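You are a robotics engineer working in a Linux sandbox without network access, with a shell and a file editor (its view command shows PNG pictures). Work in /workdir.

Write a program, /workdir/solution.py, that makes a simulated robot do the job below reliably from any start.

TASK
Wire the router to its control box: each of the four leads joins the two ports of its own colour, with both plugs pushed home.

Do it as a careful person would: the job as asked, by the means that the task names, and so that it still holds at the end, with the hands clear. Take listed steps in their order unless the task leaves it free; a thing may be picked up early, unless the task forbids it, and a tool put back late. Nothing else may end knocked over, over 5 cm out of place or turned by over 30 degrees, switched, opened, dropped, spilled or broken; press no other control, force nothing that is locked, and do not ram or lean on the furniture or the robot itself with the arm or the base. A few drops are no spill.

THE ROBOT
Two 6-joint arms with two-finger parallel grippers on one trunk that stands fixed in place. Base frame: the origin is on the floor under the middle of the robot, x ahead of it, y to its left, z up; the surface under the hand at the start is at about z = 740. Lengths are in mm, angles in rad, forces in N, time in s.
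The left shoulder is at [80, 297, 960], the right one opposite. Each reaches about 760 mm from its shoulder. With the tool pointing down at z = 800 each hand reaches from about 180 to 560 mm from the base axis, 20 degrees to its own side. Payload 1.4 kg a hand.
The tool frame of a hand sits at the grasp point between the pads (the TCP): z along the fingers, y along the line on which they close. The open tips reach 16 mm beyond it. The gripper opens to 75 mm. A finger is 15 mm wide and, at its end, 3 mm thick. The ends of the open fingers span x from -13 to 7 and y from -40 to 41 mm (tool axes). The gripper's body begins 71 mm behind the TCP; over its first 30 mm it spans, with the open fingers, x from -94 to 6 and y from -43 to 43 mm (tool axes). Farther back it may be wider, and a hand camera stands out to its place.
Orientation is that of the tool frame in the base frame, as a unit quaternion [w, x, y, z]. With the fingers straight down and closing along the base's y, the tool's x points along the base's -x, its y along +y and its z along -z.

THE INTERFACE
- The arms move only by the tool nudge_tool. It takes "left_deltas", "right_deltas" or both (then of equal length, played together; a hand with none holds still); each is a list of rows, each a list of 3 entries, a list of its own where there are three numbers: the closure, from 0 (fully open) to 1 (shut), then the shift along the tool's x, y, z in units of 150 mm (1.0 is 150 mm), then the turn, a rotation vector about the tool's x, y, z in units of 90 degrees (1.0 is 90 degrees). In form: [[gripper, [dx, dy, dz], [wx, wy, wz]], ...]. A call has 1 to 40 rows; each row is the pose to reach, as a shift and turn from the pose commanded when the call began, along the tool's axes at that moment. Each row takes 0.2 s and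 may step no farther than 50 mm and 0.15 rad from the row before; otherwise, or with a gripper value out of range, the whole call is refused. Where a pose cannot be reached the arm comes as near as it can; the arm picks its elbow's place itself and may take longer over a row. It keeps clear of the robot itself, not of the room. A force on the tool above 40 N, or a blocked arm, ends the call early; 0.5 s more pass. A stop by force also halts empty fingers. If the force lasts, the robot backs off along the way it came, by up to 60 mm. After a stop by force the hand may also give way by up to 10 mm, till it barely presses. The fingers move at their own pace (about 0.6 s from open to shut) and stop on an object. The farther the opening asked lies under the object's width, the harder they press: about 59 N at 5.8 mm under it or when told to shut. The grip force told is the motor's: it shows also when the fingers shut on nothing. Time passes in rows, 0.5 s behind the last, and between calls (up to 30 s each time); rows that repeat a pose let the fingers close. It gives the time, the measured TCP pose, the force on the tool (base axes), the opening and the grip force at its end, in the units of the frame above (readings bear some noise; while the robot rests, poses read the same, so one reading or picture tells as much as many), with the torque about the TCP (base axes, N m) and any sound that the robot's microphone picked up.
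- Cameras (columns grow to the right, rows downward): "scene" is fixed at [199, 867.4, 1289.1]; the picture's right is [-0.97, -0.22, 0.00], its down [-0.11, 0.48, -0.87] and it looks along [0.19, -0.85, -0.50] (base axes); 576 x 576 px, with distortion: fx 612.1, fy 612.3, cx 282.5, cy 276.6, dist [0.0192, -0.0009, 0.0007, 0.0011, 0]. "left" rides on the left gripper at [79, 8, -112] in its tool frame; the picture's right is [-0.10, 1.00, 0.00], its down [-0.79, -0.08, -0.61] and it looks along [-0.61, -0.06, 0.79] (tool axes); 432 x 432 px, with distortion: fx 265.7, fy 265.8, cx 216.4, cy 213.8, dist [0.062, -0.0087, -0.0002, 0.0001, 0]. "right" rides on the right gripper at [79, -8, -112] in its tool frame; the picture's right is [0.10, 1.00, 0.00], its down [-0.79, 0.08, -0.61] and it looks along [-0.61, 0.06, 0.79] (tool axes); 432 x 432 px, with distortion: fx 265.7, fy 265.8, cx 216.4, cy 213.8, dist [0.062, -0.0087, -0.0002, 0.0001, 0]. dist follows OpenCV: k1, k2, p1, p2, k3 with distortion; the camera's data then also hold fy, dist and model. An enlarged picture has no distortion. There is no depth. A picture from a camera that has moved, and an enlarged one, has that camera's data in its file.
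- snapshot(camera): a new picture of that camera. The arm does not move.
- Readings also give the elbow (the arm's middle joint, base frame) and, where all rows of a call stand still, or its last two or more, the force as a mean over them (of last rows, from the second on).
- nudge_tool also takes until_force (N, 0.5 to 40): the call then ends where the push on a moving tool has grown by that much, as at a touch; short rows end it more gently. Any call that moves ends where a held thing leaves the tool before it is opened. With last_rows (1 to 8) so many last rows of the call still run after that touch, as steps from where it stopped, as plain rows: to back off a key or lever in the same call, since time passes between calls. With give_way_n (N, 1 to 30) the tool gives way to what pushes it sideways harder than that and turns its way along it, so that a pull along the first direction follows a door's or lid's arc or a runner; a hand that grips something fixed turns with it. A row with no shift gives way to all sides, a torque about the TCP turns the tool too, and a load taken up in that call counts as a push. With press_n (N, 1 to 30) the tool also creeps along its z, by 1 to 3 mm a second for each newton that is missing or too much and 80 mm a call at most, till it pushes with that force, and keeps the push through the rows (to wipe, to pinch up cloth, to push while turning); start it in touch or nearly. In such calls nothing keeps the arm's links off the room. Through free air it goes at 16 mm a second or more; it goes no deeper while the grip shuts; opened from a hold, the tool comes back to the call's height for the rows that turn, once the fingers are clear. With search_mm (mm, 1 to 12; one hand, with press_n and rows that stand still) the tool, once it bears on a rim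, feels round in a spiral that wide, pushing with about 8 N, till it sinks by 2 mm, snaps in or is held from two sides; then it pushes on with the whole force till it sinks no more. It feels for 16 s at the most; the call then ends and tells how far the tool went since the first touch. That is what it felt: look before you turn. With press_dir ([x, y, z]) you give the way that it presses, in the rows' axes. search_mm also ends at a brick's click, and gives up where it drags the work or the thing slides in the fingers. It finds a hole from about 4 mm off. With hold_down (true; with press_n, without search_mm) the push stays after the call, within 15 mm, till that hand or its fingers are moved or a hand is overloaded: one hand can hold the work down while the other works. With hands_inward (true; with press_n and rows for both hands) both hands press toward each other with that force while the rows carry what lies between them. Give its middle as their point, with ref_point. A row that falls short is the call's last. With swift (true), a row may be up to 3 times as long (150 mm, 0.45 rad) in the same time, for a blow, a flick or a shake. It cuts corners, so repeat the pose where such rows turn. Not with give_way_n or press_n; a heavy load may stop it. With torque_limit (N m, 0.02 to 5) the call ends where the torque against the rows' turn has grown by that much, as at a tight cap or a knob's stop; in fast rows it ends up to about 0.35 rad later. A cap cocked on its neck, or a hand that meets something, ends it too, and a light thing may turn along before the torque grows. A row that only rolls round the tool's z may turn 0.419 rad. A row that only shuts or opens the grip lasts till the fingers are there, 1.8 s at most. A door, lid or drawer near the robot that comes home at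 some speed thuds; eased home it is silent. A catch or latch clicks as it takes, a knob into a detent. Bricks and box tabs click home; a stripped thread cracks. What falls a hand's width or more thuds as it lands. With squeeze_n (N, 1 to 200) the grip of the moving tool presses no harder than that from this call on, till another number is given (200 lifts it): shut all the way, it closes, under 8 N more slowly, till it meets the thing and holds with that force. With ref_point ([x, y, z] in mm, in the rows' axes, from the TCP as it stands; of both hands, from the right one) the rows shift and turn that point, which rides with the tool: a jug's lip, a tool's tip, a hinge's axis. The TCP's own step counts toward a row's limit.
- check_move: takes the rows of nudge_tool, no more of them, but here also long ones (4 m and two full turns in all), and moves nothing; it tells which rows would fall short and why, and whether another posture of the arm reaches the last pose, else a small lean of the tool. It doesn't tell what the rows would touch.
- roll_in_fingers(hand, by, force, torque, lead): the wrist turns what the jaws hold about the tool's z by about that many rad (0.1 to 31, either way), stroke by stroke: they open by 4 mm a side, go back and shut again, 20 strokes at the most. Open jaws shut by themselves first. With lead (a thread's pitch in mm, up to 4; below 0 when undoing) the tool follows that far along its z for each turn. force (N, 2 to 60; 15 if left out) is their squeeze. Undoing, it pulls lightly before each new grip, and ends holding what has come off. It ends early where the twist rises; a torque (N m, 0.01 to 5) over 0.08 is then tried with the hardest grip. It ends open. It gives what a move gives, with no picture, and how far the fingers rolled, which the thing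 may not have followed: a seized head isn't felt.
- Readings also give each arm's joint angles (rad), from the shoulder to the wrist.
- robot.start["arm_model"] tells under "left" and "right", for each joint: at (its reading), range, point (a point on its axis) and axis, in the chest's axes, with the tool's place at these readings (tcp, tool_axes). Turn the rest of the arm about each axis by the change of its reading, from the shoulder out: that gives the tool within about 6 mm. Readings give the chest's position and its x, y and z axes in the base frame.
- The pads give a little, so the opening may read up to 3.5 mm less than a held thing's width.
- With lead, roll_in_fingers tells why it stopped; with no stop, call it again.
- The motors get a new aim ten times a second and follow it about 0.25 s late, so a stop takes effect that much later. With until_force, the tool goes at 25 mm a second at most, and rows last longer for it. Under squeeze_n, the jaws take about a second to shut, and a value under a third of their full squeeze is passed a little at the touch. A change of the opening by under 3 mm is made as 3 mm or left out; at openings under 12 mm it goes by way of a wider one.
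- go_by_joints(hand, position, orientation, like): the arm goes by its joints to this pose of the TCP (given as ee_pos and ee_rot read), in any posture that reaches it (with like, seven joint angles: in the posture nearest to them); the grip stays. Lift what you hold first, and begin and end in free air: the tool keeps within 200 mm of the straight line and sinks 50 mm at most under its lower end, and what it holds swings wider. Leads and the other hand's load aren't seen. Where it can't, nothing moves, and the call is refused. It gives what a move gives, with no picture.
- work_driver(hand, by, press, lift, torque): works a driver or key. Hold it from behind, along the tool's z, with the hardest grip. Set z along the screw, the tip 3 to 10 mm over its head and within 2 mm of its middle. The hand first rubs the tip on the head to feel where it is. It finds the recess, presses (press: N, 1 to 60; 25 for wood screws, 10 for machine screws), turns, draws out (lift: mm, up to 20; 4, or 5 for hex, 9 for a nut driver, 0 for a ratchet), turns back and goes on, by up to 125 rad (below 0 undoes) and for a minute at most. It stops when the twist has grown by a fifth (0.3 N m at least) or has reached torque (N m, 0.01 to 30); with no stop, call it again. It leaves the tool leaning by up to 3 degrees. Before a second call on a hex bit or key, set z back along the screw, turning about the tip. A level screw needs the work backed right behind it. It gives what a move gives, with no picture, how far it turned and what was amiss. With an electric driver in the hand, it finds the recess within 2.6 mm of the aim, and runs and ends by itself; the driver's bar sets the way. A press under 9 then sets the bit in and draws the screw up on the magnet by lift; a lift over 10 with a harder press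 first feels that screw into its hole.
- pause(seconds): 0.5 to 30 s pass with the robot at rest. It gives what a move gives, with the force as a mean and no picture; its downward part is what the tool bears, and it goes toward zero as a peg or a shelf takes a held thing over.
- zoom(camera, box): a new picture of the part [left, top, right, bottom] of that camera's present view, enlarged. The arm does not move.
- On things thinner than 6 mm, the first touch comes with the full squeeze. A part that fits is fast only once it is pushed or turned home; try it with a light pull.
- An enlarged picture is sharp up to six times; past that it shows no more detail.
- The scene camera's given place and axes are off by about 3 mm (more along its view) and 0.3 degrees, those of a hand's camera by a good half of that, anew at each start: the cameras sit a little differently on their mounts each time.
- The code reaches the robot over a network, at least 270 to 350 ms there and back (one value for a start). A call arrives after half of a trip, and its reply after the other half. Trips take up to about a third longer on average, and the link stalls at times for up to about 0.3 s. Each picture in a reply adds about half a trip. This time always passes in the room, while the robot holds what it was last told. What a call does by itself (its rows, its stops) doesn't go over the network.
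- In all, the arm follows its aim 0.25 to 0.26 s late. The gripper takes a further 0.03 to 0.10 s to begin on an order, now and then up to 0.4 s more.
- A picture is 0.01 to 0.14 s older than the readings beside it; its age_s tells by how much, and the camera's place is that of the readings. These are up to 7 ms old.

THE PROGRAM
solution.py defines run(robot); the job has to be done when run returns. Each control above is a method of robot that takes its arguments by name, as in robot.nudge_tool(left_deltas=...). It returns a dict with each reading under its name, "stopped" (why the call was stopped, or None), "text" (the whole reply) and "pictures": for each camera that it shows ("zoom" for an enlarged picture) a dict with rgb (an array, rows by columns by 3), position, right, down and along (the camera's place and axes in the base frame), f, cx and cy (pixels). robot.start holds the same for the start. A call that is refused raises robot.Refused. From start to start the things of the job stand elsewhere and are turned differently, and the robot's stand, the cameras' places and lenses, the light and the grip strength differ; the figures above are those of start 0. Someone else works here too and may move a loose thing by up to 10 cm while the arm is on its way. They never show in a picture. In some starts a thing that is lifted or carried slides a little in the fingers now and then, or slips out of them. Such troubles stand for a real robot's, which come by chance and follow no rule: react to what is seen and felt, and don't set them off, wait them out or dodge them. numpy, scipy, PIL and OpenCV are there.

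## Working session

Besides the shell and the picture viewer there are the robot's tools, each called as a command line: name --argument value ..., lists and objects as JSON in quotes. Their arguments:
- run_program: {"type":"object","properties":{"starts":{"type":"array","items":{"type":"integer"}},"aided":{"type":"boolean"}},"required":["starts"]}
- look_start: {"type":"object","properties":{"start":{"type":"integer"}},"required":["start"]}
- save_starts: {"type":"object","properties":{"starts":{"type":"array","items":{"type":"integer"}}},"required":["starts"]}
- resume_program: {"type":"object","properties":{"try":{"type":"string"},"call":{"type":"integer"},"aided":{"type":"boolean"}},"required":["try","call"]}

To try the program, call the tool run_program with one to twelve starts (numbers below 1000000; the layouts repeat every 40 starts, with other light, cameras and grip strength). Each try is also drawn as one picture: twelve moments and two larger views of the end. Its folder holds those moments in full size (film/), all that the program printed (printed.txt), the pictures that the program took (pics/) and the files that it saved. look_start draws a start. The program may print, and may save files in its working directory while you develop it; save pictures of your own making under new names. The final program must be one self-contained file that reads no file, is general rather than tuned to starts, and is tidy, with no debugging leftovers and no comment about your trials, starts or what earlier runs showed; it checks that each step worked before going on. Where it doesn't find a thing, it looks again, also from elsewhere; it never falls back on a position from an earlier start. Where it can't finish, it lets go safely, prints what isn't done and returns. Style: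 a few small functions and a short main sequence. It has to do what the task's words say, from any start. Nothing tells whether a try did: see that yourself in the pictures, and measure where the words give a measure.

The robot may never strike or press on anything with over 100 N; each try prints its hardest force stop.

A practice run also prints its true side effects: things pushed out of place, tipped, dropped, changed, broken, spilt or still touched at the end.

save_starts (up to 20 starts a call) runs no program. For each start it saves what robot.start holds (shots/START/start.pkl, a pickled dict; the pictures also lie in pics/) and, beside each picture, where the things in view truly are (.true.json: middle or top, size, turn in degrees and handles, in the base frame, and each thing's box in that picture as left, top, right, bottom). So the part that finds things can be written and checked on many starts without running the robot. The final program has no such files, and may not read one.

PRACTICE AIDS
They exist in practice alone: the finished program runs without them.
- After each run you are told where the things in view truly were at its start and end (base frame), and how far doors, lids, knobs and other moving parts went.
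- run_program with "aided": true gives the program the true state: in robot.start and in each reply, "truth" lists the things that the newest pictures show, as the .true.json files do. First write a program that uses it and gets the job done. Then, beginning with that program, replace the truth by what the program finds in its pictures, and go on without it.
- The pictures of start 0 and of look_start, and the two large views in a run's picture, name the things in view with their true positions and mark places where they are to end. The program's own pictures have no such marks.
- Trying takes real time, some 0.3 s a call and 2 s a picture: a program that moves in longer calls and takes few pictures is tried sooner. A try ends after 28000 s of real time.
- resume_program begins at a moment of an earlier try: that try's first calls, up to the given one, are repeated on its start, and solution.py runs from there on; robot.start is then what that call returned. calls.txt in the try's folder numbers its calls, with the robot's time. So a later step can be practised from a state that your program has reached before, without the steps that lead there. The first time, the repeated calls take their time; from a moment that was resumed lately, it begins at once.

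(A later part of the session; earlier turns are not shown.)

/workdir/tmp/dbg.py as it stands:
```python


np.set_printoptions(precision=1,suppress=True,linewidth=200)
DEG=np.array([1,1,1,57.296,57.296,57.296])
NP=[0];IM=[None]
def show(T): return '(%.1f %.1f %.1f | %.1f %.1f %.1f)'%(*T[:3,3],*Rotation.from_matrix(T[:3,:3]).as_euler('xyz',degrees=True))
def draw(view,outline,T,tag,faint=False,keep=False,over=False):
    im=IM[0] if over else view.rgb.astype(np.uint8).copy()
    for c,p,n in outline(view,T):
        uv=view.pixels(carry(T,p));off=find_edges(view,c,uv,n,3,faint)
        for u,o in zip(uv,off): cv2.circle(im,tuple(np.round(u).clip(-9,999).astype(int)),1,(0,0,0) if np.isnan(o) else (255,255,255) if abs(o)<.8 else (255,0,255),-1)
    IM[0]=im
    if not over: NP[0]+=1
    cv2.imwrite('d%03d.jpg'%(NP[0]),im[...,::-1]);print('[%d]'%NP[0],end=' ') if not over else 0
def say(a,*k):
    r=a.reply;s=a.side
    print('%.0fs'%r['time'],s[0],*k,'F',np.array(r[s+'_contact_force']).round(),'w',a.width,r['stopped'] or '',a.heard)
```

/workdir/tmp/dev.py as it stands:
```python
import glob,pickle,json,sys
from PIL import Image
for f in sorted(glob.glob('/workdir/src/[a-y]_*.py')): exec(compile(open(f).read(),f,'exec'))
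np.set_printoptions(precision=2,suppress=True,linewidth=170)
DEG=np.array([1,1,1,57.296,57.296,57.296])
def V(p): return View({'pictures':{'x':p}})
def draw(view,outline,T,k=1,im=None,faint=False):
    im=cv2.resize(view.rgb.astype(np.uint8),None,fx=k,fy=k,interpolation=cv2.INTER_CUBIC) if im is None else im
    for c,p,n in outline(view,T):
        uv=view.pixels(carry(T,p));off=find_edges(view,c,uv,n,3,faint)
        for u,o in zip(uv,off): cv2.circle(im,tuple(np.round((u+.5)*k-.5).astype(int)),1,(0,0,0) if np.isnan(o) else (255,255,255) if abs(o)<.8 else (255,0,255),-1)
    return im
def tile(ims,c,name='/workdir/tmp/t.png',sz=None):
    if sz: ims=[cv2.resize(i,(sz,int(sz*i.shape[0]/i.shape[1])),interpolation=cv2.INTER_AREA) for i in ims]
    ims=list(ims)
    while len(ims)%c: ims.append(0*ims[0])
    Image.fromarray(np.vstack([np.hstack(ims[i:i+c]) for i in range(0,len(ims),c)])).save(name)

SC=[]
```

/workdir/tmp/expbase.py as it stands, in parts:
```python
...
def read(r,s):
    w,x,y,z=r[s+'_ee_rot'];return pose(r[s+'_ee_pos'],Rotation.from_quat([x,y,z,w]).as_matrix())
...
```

```bash
cd /workdir; cat > tmp/a2.py <<'E'
import pickle,glob,numpy as np
np.set_printoptions(precision=0,suppress=True,linewidth=200)
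for n,d in enumerate(sorted(glob.glob('runs/*'))[-4:]):
    R=pickle.load(open(d+'/rec.pkl','rb'))
    for i in range(0,len(R),14):
        L=np.array([1e3*(r[3]-r[4]) for r in R[i:i+14]]);p=L[[1,2,3,4,5,12,13]];m=L[6:12]
        print(d[-2:],R[i][0][0],R[i][1],'half',abs(p.mean(0)-m.mean(0))/2,'bias',(p.mean(0)+m.mean(0))/2,'sd',np.round(10*(p.std(0)+m.std(0))/2),[r[5][:0] for r in R[i+1:i+14] if r[5]])
        if n==0 and i in(14,56): print(L.T)
E
python3 tmp/a2.py
```

```text
t0 l A half [ 7. 19. 16. 16. 10. 10.] bias [ 0. -5.  3. -6. -0.  1.] sd [23. 28. 35. 31. 31. 24.] []
t0 l B half [ 6. 30. 22. 19. 11.  9.] bias [ -2.  -1. -10.   3.   1.  -1.] sd [20. 47. 60. 47. 21. 18.] []
[[  5.   3.   5.   6.   7.   7.  -4.  -8.  -9.  -9.  -8. -10.   1.   3.]
 [ 27.  25.  32.  28.  31.  35. -35. -34. -40. -23. -26. -29.  24.  29.]
 [-21. -23. -34. -29. -33. -39.  19.  16.  22.   2.   5.   9. -28. -33.]
 [  9.  13.  21.  20.  24.  30. -18. -17. -23.  -9. -12. -15.  20.  25.]
 [ 10.   9.  11.  11.  12.  12.  -8.  -5.  -8. -10. -13. -15.  11.  12.]
 [  5.   9.  10.   7.   8.   9. -10. -11. -13.  -9.  -9. -10.   4.   5.]]
t0 l C half [ 7. 19. 17. 13. 14.  7.] bias [-0. -1. -7.  4.  2.  1.] sd [21. 24. 31. 29. 19. 33.] []
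t0 r A half [ 7. 19. 19. 16.  9. 10.] bias [-0.  2. -8.  1. -0.  0.] sd [16. 19. 21. 23. 28. 18.] []
t0 r B half [ 6. 28. 17. 12. 11. 10.] bias [-3. -2. -1. -2. -1. -2.] sd [21. 26. 51. 51. 27. 24.] []
[[  3.  -1.   2.   4.   5.   6.  -7. -11. -12.  -7.  -8.  -8.  -0.   2.]
 [ 20.  24.  30.  25.  27.  22. -28. -33. -29. -28. -31. -33.  22.  28.]
 [ -6. -19. -25. -17. -18. -10.  20.  24.  16.   8.  10.  14. -13. -22.]
 [ -3.   9.  15.  11.  13.  -0. -18. -22. -17.  -7.  -9. -13.   6.  14.]
 [ 12.   9.  12.   7.   9.  11. -12. -15. -16.  -7.  -8. -10.  12.  10.]
 [  4.   9.  13.   8.   7.   5. -13. -16. -12.  -9. -10. -12.   5.   9.]]
t0 r C half [ 7. 21. 17. 10. 15. 10.] bias [-1. -3. -1. -1.  1. -2.] sd [15. 27. 18. 17. 20. 21.] []
t1 l A half [ 6. 20. 17. 16. 11. 11.] bias [-3. -2. -3.  1. -1. -3.] sd [17. 22. 31. 28. 14. 23.] []
t1 l B half [ 6. 30. 17. 16. 13. 10.] bias [ 0. -6. -3.  1.  1.  0.] sd [15. 41. 64. 48. 22. 20.] []
t1 l C half [ 6. 23. 15. 12. 14.  9.] bias [-2. -5.  2. -2.  3. -2.] sd [12. 38. 52. 56. 19. 24.] []
t1 r A half [ 8. 22. 20. 18. 10.  8.] bias [ 0. -2. -2. -2. -1.  1.] sd [14. 27. 38. 34. 17. 14.] []
t1 r B half [ 7. 30. 19. 16. 12. 11.] bias [-0. -2. -6.  2.  1.  2.] sd [16. 40. 62. 40. 19. 19.] []
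t1 r C half [ 8. 22. 16. 11. 14. 11.] bias [ 1. -2. -3.  2.  1.  1.] sd [18. 34. 46. 44. 17. 23.] []
t2 l A half [ 7. 19. 18. 20. 14. 11.] bias [ 0. -1. -4. -2.  0.  1.] sd [16. 33. 31. 23. 24. 28.] []
t2 l B half [ 6. 28. 17. 16. 14. 11.] bias [-1. -2. -7.  4.  0.  1.] sd [15. 34. 62. 52. 12. 24.] []
t2 l C half [ 7. 22. 17. 15. 16. 13.] bias [-2. -5.  1. -2.  2. -2.] sd [14. 24. 26. 20. 16. 21.] []
t2 r A half [ 7. 20. 21. 17. 13. 10.] bias [ 0. -2. -4. -0.  0.  2.] sd [18. 23. 30. 32. 24. 21.] []
t2 r B half [ 7. 30. 20. 16. 14.  9.] bias [-2. -3. -6.  4.  0. -0.] sd [20. 38. 62. 47. 22. 22.] []
t2 r C half [ 9. 21. 17. 11. 17.  9.] bias [-1. -2. -5.  4.  1. -2.] sd [13. 27. 25. 27. 19. 26.] []
t3 l A half [ 6. 22. 19. 19. 12. 12.] bias [-2. -2. -2. -2. -0. -2.] sd [19. 22. 28. 28. 28. 25.] []
t3 l B half [ 6. 27. 16. 17. 13. 13.] bias [-1. -4. -4. -0.  1. -1.] sd [17. 56. 93. 60. 22. 19.] []
t3 l C half [ 8. 22. 17. 15. 15. 12.] bias [-1. -4. -2.  0.  2. -1.] sd [16. 30. 38. 37. 14. 25.] []
t3 r A half [ 8. 20. 19. 19. 12. 11.] bias [ 0. -1. -3. -2.  0. -1.] sd [12. 27. 33. 39. 20. 18.] []
t3 r B half [ 7. 29. 16. 16. 12. 10.] bias [-0. -3. -5.  1.  3.  1.] sd [27. 31. 51. 41. 29. 22.] []
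t3 r C half [ 9. 22. 15. 13. 16.  9.] bias [-0. -4.  0. -1.  2. -0.] sd [ 9. 22. 36. 44. 16. 28.] []
```

```bash
cd /workdir; cat runs/013_start0/pics/004_*.json runs/013_start0/pics/010_zoom.json 2>/dev/null | head -5 | cut -c1-400; cat >> tmp/dev.py <<'E'
def load(f):
    p=json.load(open(f[:-4]+'.json'));p['rgb']=np.array(Image.open(f).convert('RGB'))
    return V({k:(np.array(v) if isinstance(v,list) else v) for k,v in p.items()})
E
python3 - <<'E'
exec(open('/workdir/tmp/dev.py').read())
import re
for f in sorted(glob.glob('runs/013_start0/pics/*zoom.json'))[:400]:
    j=json.load(open(f))
    if 1150<j['f'] and j['position'][2]<890: print(f[-13:-10],round(j['f']),round(j['position'][2]),end=' | ')
E
```

```text
026 1199 854 | 030 1186 858 | 038 1186 849 | 084 1186 855 | 087 1174 849 | 137 1199 854 | 141 1211 856 | 168 1151 856 | 171 1166 856 | 235 1199 858 | 239 1211 851 | 278 1211 855 | 283 1211 847 | 288 1211 857 | 304 1211 857 | 318 1211 847 | 321 1163 867 | 327 1211 844 | 340 1211 859 | 461 1199 857 | 464 1211 856 | 522 1199 862 | 525 1211 858 | 545 1211 849 | 567 1199 862 | 570 1162 863 | 632 1186 855 | 
```

```bash
cd /workdir; ls; cat mk.sh; wc -l src/*.py tmp/*.py; cat src/a_geom.py src/b_view.py
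```

```text
mk.sh
pics
runs
shots
solution.py
src
start0
tmp
cat src/[a-y]_*.py tmp/dbg.py > solution.py
   90 src/a_geom.py
  103 src/b_view.py
  160 src/c_model.py
  135 src/d_arm.py
   93 src/e_find.py
  213 src/f_job.py
    8 tmp/a2.py
   39 tmp/base.py
   36 tmp/c1.py
   11 tmp/c2.py
   17 tmp/dbg.py
   22 tmp/dev.py
   50 tmp/e.py
   12 tmp/e2.py
   41 tmp/exp_id.py
   37 tmp/expbase.py
   37 tmp/feas.py
   13 tmp/g1.py
   60 tmp/g2.py
   26 tmp/k2.py
   16 tmp/k3.py
   44 tmp/kin.py
    7 tmp/mont.py
    9 tmp/plot.py
    8 tmp/rep.py
   17 tmp/t1.py
    9 tmp/tile.py
   26 tmp/v0.py
 1339 total
import itertools

import cv2
import numpy as np
from scipy import ndimage
from scipy.spatial.transform import Rotation

X, Y, Z = np.eye(3)
inv = np.linalg.inv
norm = np.linalg.norm


def pose(place=(0, 0, 0), turn=(0, 0, 0)):
    """A 4x4 transform from a place and a rotation vector or matrix."""
    T = np.eye(4)
    turn = np.asarray(turn, float)
    T[:3, :3] = turn if turn.ndim == 2 else cv2.Rodrigues(turn)[0]
    T[:3, 3] = place
    return T


def rotvec(T):
    return Rotation.from_matrix(T[:3, :3]).as_rotvec()


def carry(T, points):
    return np.asarray(points, float) @ T[:3, :3].T + T[:3, 3]


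def gap(A, B):
    """The shift and turn, in the outer frame, that lead from pose A to pose B."""
    return np.r_[B[:3, 3] - A[:3, 3], rotvec(B @ inv(A))]


def shifted(T, step):
    """Pose T shifted, and turned about its own place, along the outer axes."""
    step = np.r_[step, np.zeros(6 - len(step))]
    return pose(T[:3, 3] + step[:3], pose(turn=step[3:])[:3, :3] @ T[:3, :3])


def heading(T):
    return np.arctan2(T[1, 0], T[0, 0])


def hand_pose(place, yaw, tilt):
    """The tool with its fingers down, tipped forward by tilt and facing yaw."""
    return pose(place, yaw * Z) @ pose(turn=(np.pi - tilt) * Y)


class Chain:
    """The kinematics of one arm."""
    JOINTS = [0, 1, 3, 4, 5, 6]

    def __init__(self, start, side):
        model = start["arm_model"][side]
        self.at, self.range, points, axes = (np.array(model[key], float)[self.JOINTS]
                                             for key in ("at", "range", "point", "axis"))
        chest = pose(start["chest position"], np.array(start["chest axes"]).T)
        self.points = carry(chest, points)
        self.axes = axes @ chest[:3, :3].T / norm(axes, axis=1)[:, None]
        self.tool = chest @ pose(model["tcp"], Rotation.from_matrix(np.array(model["tool_axes"]).T).as_matrix())

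    def forward(self, q):
        """The tool's pose and its Jacobian (mm and rad)."""
        T, points, axes = np.eye(4), [], []
        for point, axis, angle in zip(self.points, self.axes, q - self.at):
            points.append(carry(T, point))
            axes.append(T[:3, :3] @ axis)
            T = T @ pose(point, axis * angle) @ pose(-point)
        T = T @ self.tool
        return T, np.c_[np.cross(axes, T[:3, 3] - np.array(points)), axes].T

    def inverse(self, T, q, margin=0.0):
        """Joint angles for a pose, and by how much (mm) they miss it.

        With a margin, the joints stay that far from their stops and the elbow stays bent.
        """
        weight = np.array([1, 1, 1, 200, 200, 200])
        low, high = self.range[:, 0] + margin, self.range[:, 1] - margin
        low[2] += 0.38 * (margin > 0)
        for _ in range(30):
            here, J = self.forward(q)
            miss, J = gap(here, T) * weight, J * weight[:, None]
            pull = J.T @ miss
            J[:, (q <= low) & (pull < 0) | (q >= high) & (pull > 0)] = 0
            step = np.linalg.solve(J.T @ J + 20 * np.eye(6), J.T @ miss)
            q, last = np.clip(q + step / max(1, abs(step).max() / 0.3), low, high), q
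            if abs(q - last).max() < 2e-5:
                break
        return q, norm(miss)


# ---------------------------------------------------------------- pictures

COLOURS = {  # hue, its tolerance (degrees), least saturation
    "yellow": (49, 11, 0.52), "red": (358, 16, 0.48), "green": (133, 30, 0.38), "blue": (222, 18, 0.52)}


class View:
    """A picture with its camera. T is the camera's pose as the arm reads it."""

    def __init__(self, reply):
        picture = next(iter(reply["pictures"].values()))
        self.rgb = picture["rgb"].astype(np.float32)
        self.size = np.array(self.rgb.shape[1::-1])
        axes = np.array([picture["right"], picture["down"], picture["along"]]).T
        self.T = pose(picture["position"], Rotation.from_matrix(axes).as_matrix())
        self.f = np.array([picture["f"], picture.get("fy", picture["f"])])
        self.centre = np.array([picture["cx"], picture["cy"]])
        self.k1, self.k2 = picture.get("dist", np.zeros(2))[:2]
        self.hsv = cv2.cvtColor(cv2.GaussianBlur(self.rgb, (0, 0), 0.7) / 255, cv2.COLOR_RGB2HSV)
        self.masks = {colour: self.mask(*limits) for colour, limits in COLOURS.items()}
        r, g, b = self.layers = np.moveaxis(cv2.GaussianBlur(self.rgb, (0, 0), 0.6), -1, 0)
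        self.strengths = {"red": r - np.maximum(g, b), "green": g - np.maximum(r, b),
                          "blue": b - np.maximum(r, g), "yellow": np.minimum(r, g) - b}

    def mask(self, hue, tolerance, saturation):
        h, s, v = np.moveaxis(self.hsv, -1, 0)
        return ((abs((h - hue + 180) % 360 - 180) < tolerance) & (s > saturation) & (v > 0.13)).astype(np.float32)

    def project(self, points):
        """Pixels of points given in the camera's frame."""
        flat = points[..., :2] / np.maximum(points[..., 2:], 1)
        r2 = np.minimum((flat ** 2).sum(-1, keepdims=True), 3)
        return self.centre + self.f * flat * (1 + self.k1 * r2 + self.k2 * r2 ** 2)

    def pixels(self, points):
        """Pixels of points given in the base frame."""
        return self.project(carry(inv(self.T), points))


def sample(image, pixels, outside=0.0):
    return ndimage.map_coordinates(image, [pixels[..., 1], pixels[..., 0]], order=1, cval=outside)


def find_edges(view, colour, pixels, normals, reach, faint):
    """How far out along each normal the nearest border of that colour lies (nan: none).

    With faint, any contrast counts where the colour's own border is lost in reflections.
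    """
    steps = np.arange(-reach - 4, reach + 4.01, 0.5)
    lines, rows = pixels[:, None] + steps[:, None] * normals[:, None], np.arange(len(pixels))

    def slope(level):
        return ndimage.gaussian_filter1d(level, 1.6, axis=1, order=1)

    def nearest(contrast, allowed):
        mid = contrast[:, 8:-8]
        peaks = allowed & (mid > contrast[:, 7:-9]) & (mid >= contrast[:, 9:-7])
        at = np.argmin(np.where(peaks, abs(steps[8:-8]), 1e9), axis=1)
        a, b, c = (contrast[rows, at + 8 + k] for k in (-1, 0, 1))
        return np.where(peaks[rows, at], steps[at + 8] + 0.25 * (a - c) / np.minimum(a - 2 * b + c, -1e-6), np.nan)

    level = sample(view.strengths[colour], lines, np.nan)
    fall, inner, outer = -slope(level), level[:, 2:-14], level[:, 14:-2]
    offsets = nearest(fall, (fall[:, 8:-8] > 2) & (inner > 18) & (inner - outer > 16) & (outer < 0.55 * inner))
    if faint:
        change = norm([slope(sample(layer, lines, np.nan)) for layer in view.layers], axis=0)
        strong = change[:, 8:-8] > np.maximum(3, 0.5 * change[:, 8:-8].max(1, keepdims=True))
        offsets = np.where(np.isnan(offsets), nearest(change, strong), offsets)
    return offsets


def fit_outline(view, outline, guess, spread, reach, faint=0):
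    """Fits a thing's pose in the base frame to its coloured borders, up to reach pixels from guess.

    outline(view, T) lists (colour, points, pixel normals). The fit is drawn toward guess, whose
    uncertainty along and about its own axes is spread. Once the reach has shrunk to faint, faint
    borders count too. Gives the pose and the share of the outline that matched.
    """
    T, prior = guess, 1 / np.asarray(spread, float) ** 2
    for reach in [r for r in (40, 24, 16, 10, 6, 4, 3, 3) if r <= reach]:
        parts = outline(view, T)
        points, normals = (np.vstack([part[k] for part in parts]) for k in (1, 2))
        offsets = np.concatenate([find_edges(view, colour, view.pixels(carry(T, p)), n, reach, reach <= faint)
                                  for colour, p, n in parts])
        found = np.isfinite(offsets)
        if found.sum() < 12:
            return T, 0.0
        points, normals = points[found], normals[found]
        aims = (view.pixels(carry(T, points)) * normals).sum(1) + offsets[found]

        def misses(T):
            return (view.pixels(carry(T, points)) * normals).sum(1) - aims

        for scale in np.geomspace(reach / 2, max(reach / 6, 0.35), 4):
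            miss = misses(T)
            J = np.array([misses(T @ pose(e[:3], e[3:])) - miss for e in np.eye(6) * 1e-4]).T * 1e4
            weight = 1 / (1 + (miss / scale) ** 2) ** 2 / max(scale, 1) ** 2
            step = np.linalg.solve(J.T * weight @ J + np.diag(prior),
                                   -J.T @ (weight * miss) + prior * gap(np.eye(4), inv(T) @ guess))
            T = T @ pose(step[:3], step[3:])
    return T, (abs(misses(T)) < 0.8).sum() / len(found)
```

```bash
cd /workdir; cat src/c_model.py src/d_arm.py
```

```text
# ---------------------------------------------------------------- the things
# A plug's frame sits in the middle of its body's front face, a port's in its mouth; x points inward.

BODY_LENGTH, BODY_HEIGHT = 32.0, 16.0
SLEEVE_LENGTH, SLEEVE_RADII = 12.0, (5.0, 3.2)
BODY_WIDTH = {"yellow": 16.0, "red": 16.0, "green": 16.0, "blue": 18.0}
BODY_ROUND = {"yellow": 4.15, "red": 4.15, "green": 4.15, "blue": 2.85}
PIN_LENGTH = {"yellow": 10.0, "red": 10.0, "green": 14.0, "blue": 13.0}
PORT_PITCH, PLATE_HALF, STRIPE, PANEL_TOP = 46.0, (18.0, 15.0), (3.0, 13.0), 23.0
TABLE, PORT_HEIGHT = 740.0, 785.0
LYING = TABLE + BODY_HEIGHT / 2
MIDDLE = pose(-BODY_LENGTH / 2 * X)
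PORT_Y = PORT_PITCH * (1.5 - np.arange(4))


def plug_hulls(colour):
    """Points on the plug's two convex parts, its body and its sleeve."""
    k = np.arange(700) + 0.5
    height, angle = 1 - k / 350, k * np.pi * (3 - np.sqrt(5))
    ball = np.c_[height, np.sqrt(1 - height ** 2)[:, None] * np.c_[np.cos(angle), np.sin(angle)]]
    half = np.array([BODY_LENGTH, BODY_WIDTH[colour], BODY_HEIGHT]) / 2
    body = np.sign(ball) * (half - BODY_ROUND[colour]) + BODY_ROUND[colour] * ball - half[0] * X
    angle = np.linspace(0, 2 * np.pi, 48, endpoint=False)
    ring = np.c_[0 * angle, np.cos(angle), np.sin(angle)]
    sleeve = np.vstack([ring * SLEEVE_RADII[0], ring * SLEEVE_RADII[1] - SLEEVE_LENGTH * X]) - BODY_LENGTH * X
    return body, sleeve


def plug_outline(colour):
    hulls = plug_hulls(colour)

    def outline(view, T):
        rims = []
        for hull in hulls:
            pixels = view.pixels(carry(T, hull)).astype(np.float32)
            order = cv2.convexHull(pixels, returnPoints=False)[:, 0]
            rims.append((hull[np.r_[order, order[0]]], pixels[np.r_[order, order[0]]]))
        parts = []
        for (points, pixels), (_, other), count in zip(rims, rims[::-1], (130, 50)):
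            way = np.r_[0, np.cumsum(norm(np.diff(pixels, axis=0), axis=1))]
            at = np.linspace(0, way[-1], count, endpoint=False)
            side = np.diff(pixels, axis=0)[np.searchsorted(way, at, "right") - 1]
            normals = side[:, ::-1] * [1, -1] / norm(side, axis=1)[:, None]
            points = np.array([np.interp(at, way, c) for c in points.T]).T
            free = [cv2.pointPolygonTest(other, tuple(p), True) < -2 for p in view.pixels(carry(T, points))]
            free &= points[:, 0] > 0.7 - BODY_LENGTH - SLEEVE_LENGTH
            parts.append((colour, points[free], normals[free]))
        return parts
    return outline


def panel_outline(order):
    """The borders of a panel's four plates and of the stripes on its top, from left to right."""
    (wide, high), along = PLATE_HALF, np.linspace(-0.75, 0.75, 10)[:, None]
    sides = [(s * high * Z + along * wide * Y, s * Y) for s in (1, -1)]
    sides += [(s * wide * Y + along * high * Z, -s * Z) for s in (1, -1)]
    sides += [(x * X + PANEL_TOP * Z + along * wide * Y, s * Y) for x, s in zip(STRIPE, (-1, 1))]
    points = np.vstack([side[0] for side in sides])
    tangents = np.repeat([side[1] for side in sides], len(along), axis=0)

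    def outline(view, T):
        parts = []
        for colour, y in zip(order, PORT_Y):
            side = view.pixels(carry(T, points + y * Y + tangents)) - view.pixels(carry(T, points + y * Y))
            parts.append((colour, points + y * Y, side[:, ::-1] * [-1, 1] / norm(side, axis=1)[:, None]))
        return parts
    return outline


class Panel:
    """A row of four ports: its pose, its colours from left to right and those that are plugged."""

    def __init__(self, T, order):
        self.T, self.order, self.outline, self.plugged = T, order, panel_outline(order), set()

    def port(self, colour):
        return self.T @ pose(PORT_Y[self.order.index(colour)] * Y)

    def blocks(self):
        """The space (lowest and highest corner) that the box behind the panel and its plugs take up."""
        plugs = [([-44, y - 9, -8], [0, y + 9, 8]) for colour, y in zip(self.order, PORT_Y) if colour in self.plugged]
        return np.array([([0, -102, TABLE - PORT_HEIGHT], [250, 102, PANEL_TOP])] + plugs, float)


def corners(low, high):
    return np.array(list(itertools.product(*zip(low, high))), float)


def level_grid(middle, half, height, cell):
    xs, ys = (np.arange(m - h, m + h, cell) for m, h in zip(middle, half))
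    return np.stack(np.broadcast_arrays(xs[:, None], ys, height), -1)


def spot_panels(view):
    """Rows of four plates in a picture, the clearest first."""
    found, cell = [], PORT_PITCH / 16
    for yaw in np.radians([0, -12, 12, -24, 24]):
        grid = carry(pose(turn=yaw * Z), level_grid((560, view.T[1, 3]), (220, 480), PORT_HEIGHT, cell))
        plates, pixels = {}, view.pixels(grid)
        for colour, mask in view.masks.items():
            level = sample(mask, pixels)
            flank = cv2.blur(level, (3, 7))
            plates[colour] = cv2.blur(level, (11, 7)) - (np.roll(flank, 9, 1) + np.roll(flank, -9, 1)) / 2
        for order in itertools.permutations(COLOURS):
            row = np.array([np.roll(plates[colour], -round(y / cell), 1) for colour, y in zip(order, PORT_Y)])
            score = (row.mean(0) + row.min(0)) / 2
            at = np.unravel_index(score.argmax(), score.shape)
            found.append((score[at], pose(grid[at], yaw * Z), order))
    panels = []
    for score, T, order in sorted(found, key=lambda entry: -entry[0]):
        if score > 0.45 and all(norm(T[:3, 3] - panel.T[:3, 3]) > 150 for panel in panels):
            panels.append(Panel(T, order))
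    return panels


def plug_pattern(yaw, cell):
    """Weights that answer to a plug seen from above: its colour on body and sleeve, none around them."""
    along, across = np.moveaxis(carry(pose(turn=-yaw * Z), level_grid((1, 1), (41, 41), 0, cell)), -1, 0)[:2]
    across = abs(across)
    zones = [(1.0, (abs(along) < 14) & (across < 6.5)), (0.3, (abs(along + 25) < 7) & (across < 2.5)),
             (-0.7, (abs(along) < 16) & (abs(across - 17) < 3)), (-0.3, (abs(along + 29) < 6) & (abs(across - 12) < 3)),
             (-0.4, (abs(along - 29) < 5) & (across < 8))]
    return sum(weight * zone / zone.sum() for weight, zone in zones).astype(np.float32)


def spot_plugs(view, colour, middle, half, hidden=()):
    """Where plugs of that colour seem to lie on the table within half of middle, the likeliest first.

    hidden lists the corners of things that are to be overlooked.
    """
    mask, cell = view.masks[colour].copy(), 2.0
    for points in hidden:
        cv2.fillConvexPoly(mask, cv2.convexHull(view.pixels(points).clip(-3000, 3000).astype(np.int32)), 0)
    grid = level_grid(middle, np.add(half, 40), LYING, cell)
    level, yaws = sample(mask, view.pixels(grid)), np.radians(np.arange(0, 360, 10))
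    scores = np.array([cv2.filter2D(level, -1, plug_pattern(yaw, cell)) for yaw in yaws])
    best = scores.max(0) * (abs(grid[..., :2] - middle[:2]) <= half).all(-1)
    plugs = []
    while best.max() > 0.7 and len(plugs) < 4:
        i, j = np.unravel_index(best.argmax(), best.shape)
        plugs.append(pose(grid[i, j], yaws[scores[:, i, j].argmax()] * Z) @ inv(MIDDLE))
        away = norm(grid - grid[i, j], axis=-1)
        best[(away < 24) | (away < 70) & (best < 1)] = 0
    return plugs


def aim_at_panel(view, panel, T):
    """Shifts a rough panel pose across the picture until its plates cover their colours."""
    score, reach = 0, int(0.24 * view.f[0])
    for colour, y in zip(panel.order, PORT_Y):
        plate = np.zeros(view.size[::-1], np.float32)
        for grow, weight in ((5, -0.8), (0, 1)):
            half = np.r_[0, np.add(PLATE_HALF, grow)]
            cv2.fillConvexPoly(plate, cv2.convexHull(view.pixels(carry(T, corners(-half, half) + y * Y)).astype(np.int32)), weight)
        score = score + cv2.matchTemplate(np.pad(view.masks[colour], reach), plate, cv2.TM_CCORR)
    shift = np.array(cv2.minMaxLoc(score)[3]) - reach
    ray = carry(inv(view.T), T[:3, 3])
    return view.T @ pose(np.r_[shift / view.f * ray[2], 0]) @ inv(view.T) @ T


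# ---------------------------------------------------------------- the arms

FULL_OPENING, SAFE_HEIGHT = 75.0, 880.0
STIFFNESS = np.array([80, 80, 80, 10, 10, 10]) * 1e3  # of the joints, N mm / rad
SLACK = np.array([7, 18, 15, 14, 7, 6]) * 1e-3  # how far friction holds a joint behind its order, rad


class Setback(Exception):
    """A step did not work out, so the plug has to be looked for anew."""


class Arm:
    """One arm, ordered joint by joint so that friction and softness can be made up for."""

    def __init__(self, robot, side):
        self.robot, self.side, self.chain = robot, side, Chain(robot.start, side)
        self.sign = 1 if side == "left" else -1
        self.opening, self.error, self.parked = FULL_OPENING, np.eye(4), False
        self.take(robot.start)
        self.slacken()
        self.lens = View({"pictures": {side: robot.start["pictures"][side]}})
        self.camera = inv(self.T) @ self.lens.T

    def take(self, reply):
        w, x, y, z = reply[self.side + "_ee_rot"]
        self.T = pose(reply[self.side + "_ee_pos"], Rotation.from_quat([x, y, z, w]).as_matrix())
        self.q = self.chain.inverse(self.T, np.array(reply[self.side + "_joint angles"])[Chain.JOINTS])[0]
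        self.width, self.heard, self.reply = reply[self.side + "_width"], reply.get("heard") or "", reply

    def slacken(self):
        """After a stop, the robot's order is the measured pose."""
        self.order, self.way, self.load, self.synced = self.q.copy(), np.zeros(6), np.zeros(6), False

    def sync(self):
        """Gives the present order anew as an absolute pose, since nudges only add to the last."""
        if not self.synced:
            T = self.chain.forward(self.order)[0]
            x, y, z, w = Rotation.from_matrix(T[:3, :3]).as_quat()
            self.take(self.robot.go_by_joints(hand=self.side, position=T[:3, 3].tolist(), orientation=[w, x, y, z]))
            self.synced = True

    def play(self, orders, **options):
        """Plays joint orders, one a row. False if the robot stopped on the way."""
        steps, self.error, self.parked = [], np.eye(4), False
        for order in np.clip(orders, *self.chain.range.T):
            last = steps[-1] if steps else self.order
            step = self.chain.forward((last + order) / 2)[1] @ (order - last)
            count = int(max(norm(step[:3]) / 46, norm(step[3:]) / 0.135, abs(order - last).max() / 0.25)) + 1
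            steps += list(np.linspace(last, order, count + 1)[1:])
        for first in range(0, len(steps), 40):
            origin, part = inv(self.chain.forward(self.order)[0]), steps[first:first + 40]
            rows = [[1 - self.opening / FULL_OPENING, (D[:3, 3] / 150).tolist(), (rotvec(D) * 2 / np.pi).tolist()]
                    for D in (origin @ self.chain.forward(order)[0] for order in part)]
            self.take(self.robot.nudge_tool(**{self.side + "_deltas": rows}, **options))
            self.order = part[-1]
            if self.reply["stopped"]:
                say(self, 'STOP')  #D
                self.slacken()
                return False
        return True

    def travel(self, *goals, speed=40.0):
        """Moves along straight lines, by speed mm a row, leading each joint by its slack."""
        T, q, orders = self.T, self.q, []
        for goal in goals:
            step = gap(T, goal)
            count = int(max(norm(step[:3]) / speed, norm(step[3:]) / 0.11)) + 1
            for k in range(1, count + 1):
                q, last = self.chain.inverse(shifted(T, step * k / count), q, 0.03)[0], q
                self.way = np.where(abs(q - last) > 1e-3, np.sign(q - last), self.way)
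                orders.append(q + self.way * SLACK)
            T = goal
        self.load = np.zeros(6)
        return self.play(orders + orders[-1:] * 3)

    def adjust(self, step, force=(0, 0, 0), gain=0.9):
        """Shifts and turns the tool a little while it pushes with force."""
        J = self.chain.forward(self.q)[1]
        weight = np.array([1, 1, 1, 100, 100, 100])
        A = J * weight[:, None]
        change = gain * np.linalg.solve(A.T @ A + 30 * np.eye(6), A.T @ (weight * step))
        way = np.where(abs(change) > 1e-3, np.sign(change), self.way)
        change = np.where(way * change > 0, change, 0)
        load = J[:3].T @ force / STIFFNESS
        order = self.order + change + 0.8 * (way - self.way) * SLACK + load - self.load
        ramp = np.linspace(self.order, order, int(abs(load - self.load).max() / 0.04) + 2)[1:]
        self.way, self.load = way, load
        return self.play([*ramp, order, order])

    def settle(self, goal, tolerance):
        for _ in range(3):
            step = gap(self.T, goal)
            if max(norm(step[:3]), 50 * norm(step[3:])) > tolerance:
                self.adjust(step)

    def grip(self, opening):
        self.opening = opening
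        self.play([self.order] * 5)

    def reaches(self, *goals):
        """Whether the tool can take these poses with room to spare in the joints."""
        q = self.chain.at
        for goal in goals:
            q, miss = self.chain.inverse(goal, q, 0.09)
            if miss > 0.5:
                return False
        return True

    def look(self, points=None, margin=0):
        """A picture, enlarged to the given points."""
        if points is None:
            view = View(self.robot.snapshot(camera=self.side))
        else:
            self.lens.T = self.error @ self.T @ self.camera
            pixels = np.clip(self.lens.pixels(points), 0, self.lens.size)
            half = np.clip(np.ptp(pixels, axis=0).max() / 2 + margin, 36, self.lens.size.min() / 2)
            middle = np.clip((pixels.min(0) + pixels.max(0)) / 2, half, self.lens.size - half)
            view = View(self.robot.zoom(camera=self.side, box=np.r_[middle - half, middle + half].round().tolist()))
        view.T = self.error @ self.T @ self.camera
        return view

    def rise(self, *goals):
        """Goes up above everything on the table, and from there to the goals."""
        up = shifted(self.T, max(SAFE_HEIGHT - self.T[2, 3], 0) * Z)
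        if not self.synced:
            self.travel(up)
            self.sync()
        self.opening = FULL_OPENING if self.T[2, 3] > SAFE_HEIGHT - 20 else self.opening
        return self.travel(up, *goals)

    def park(self):
        if not self.parked:
            self.parked = self.rise(hand_pose((290, 470 * self.sign, 1010), 0.3 * self.sign, 0.1))
```

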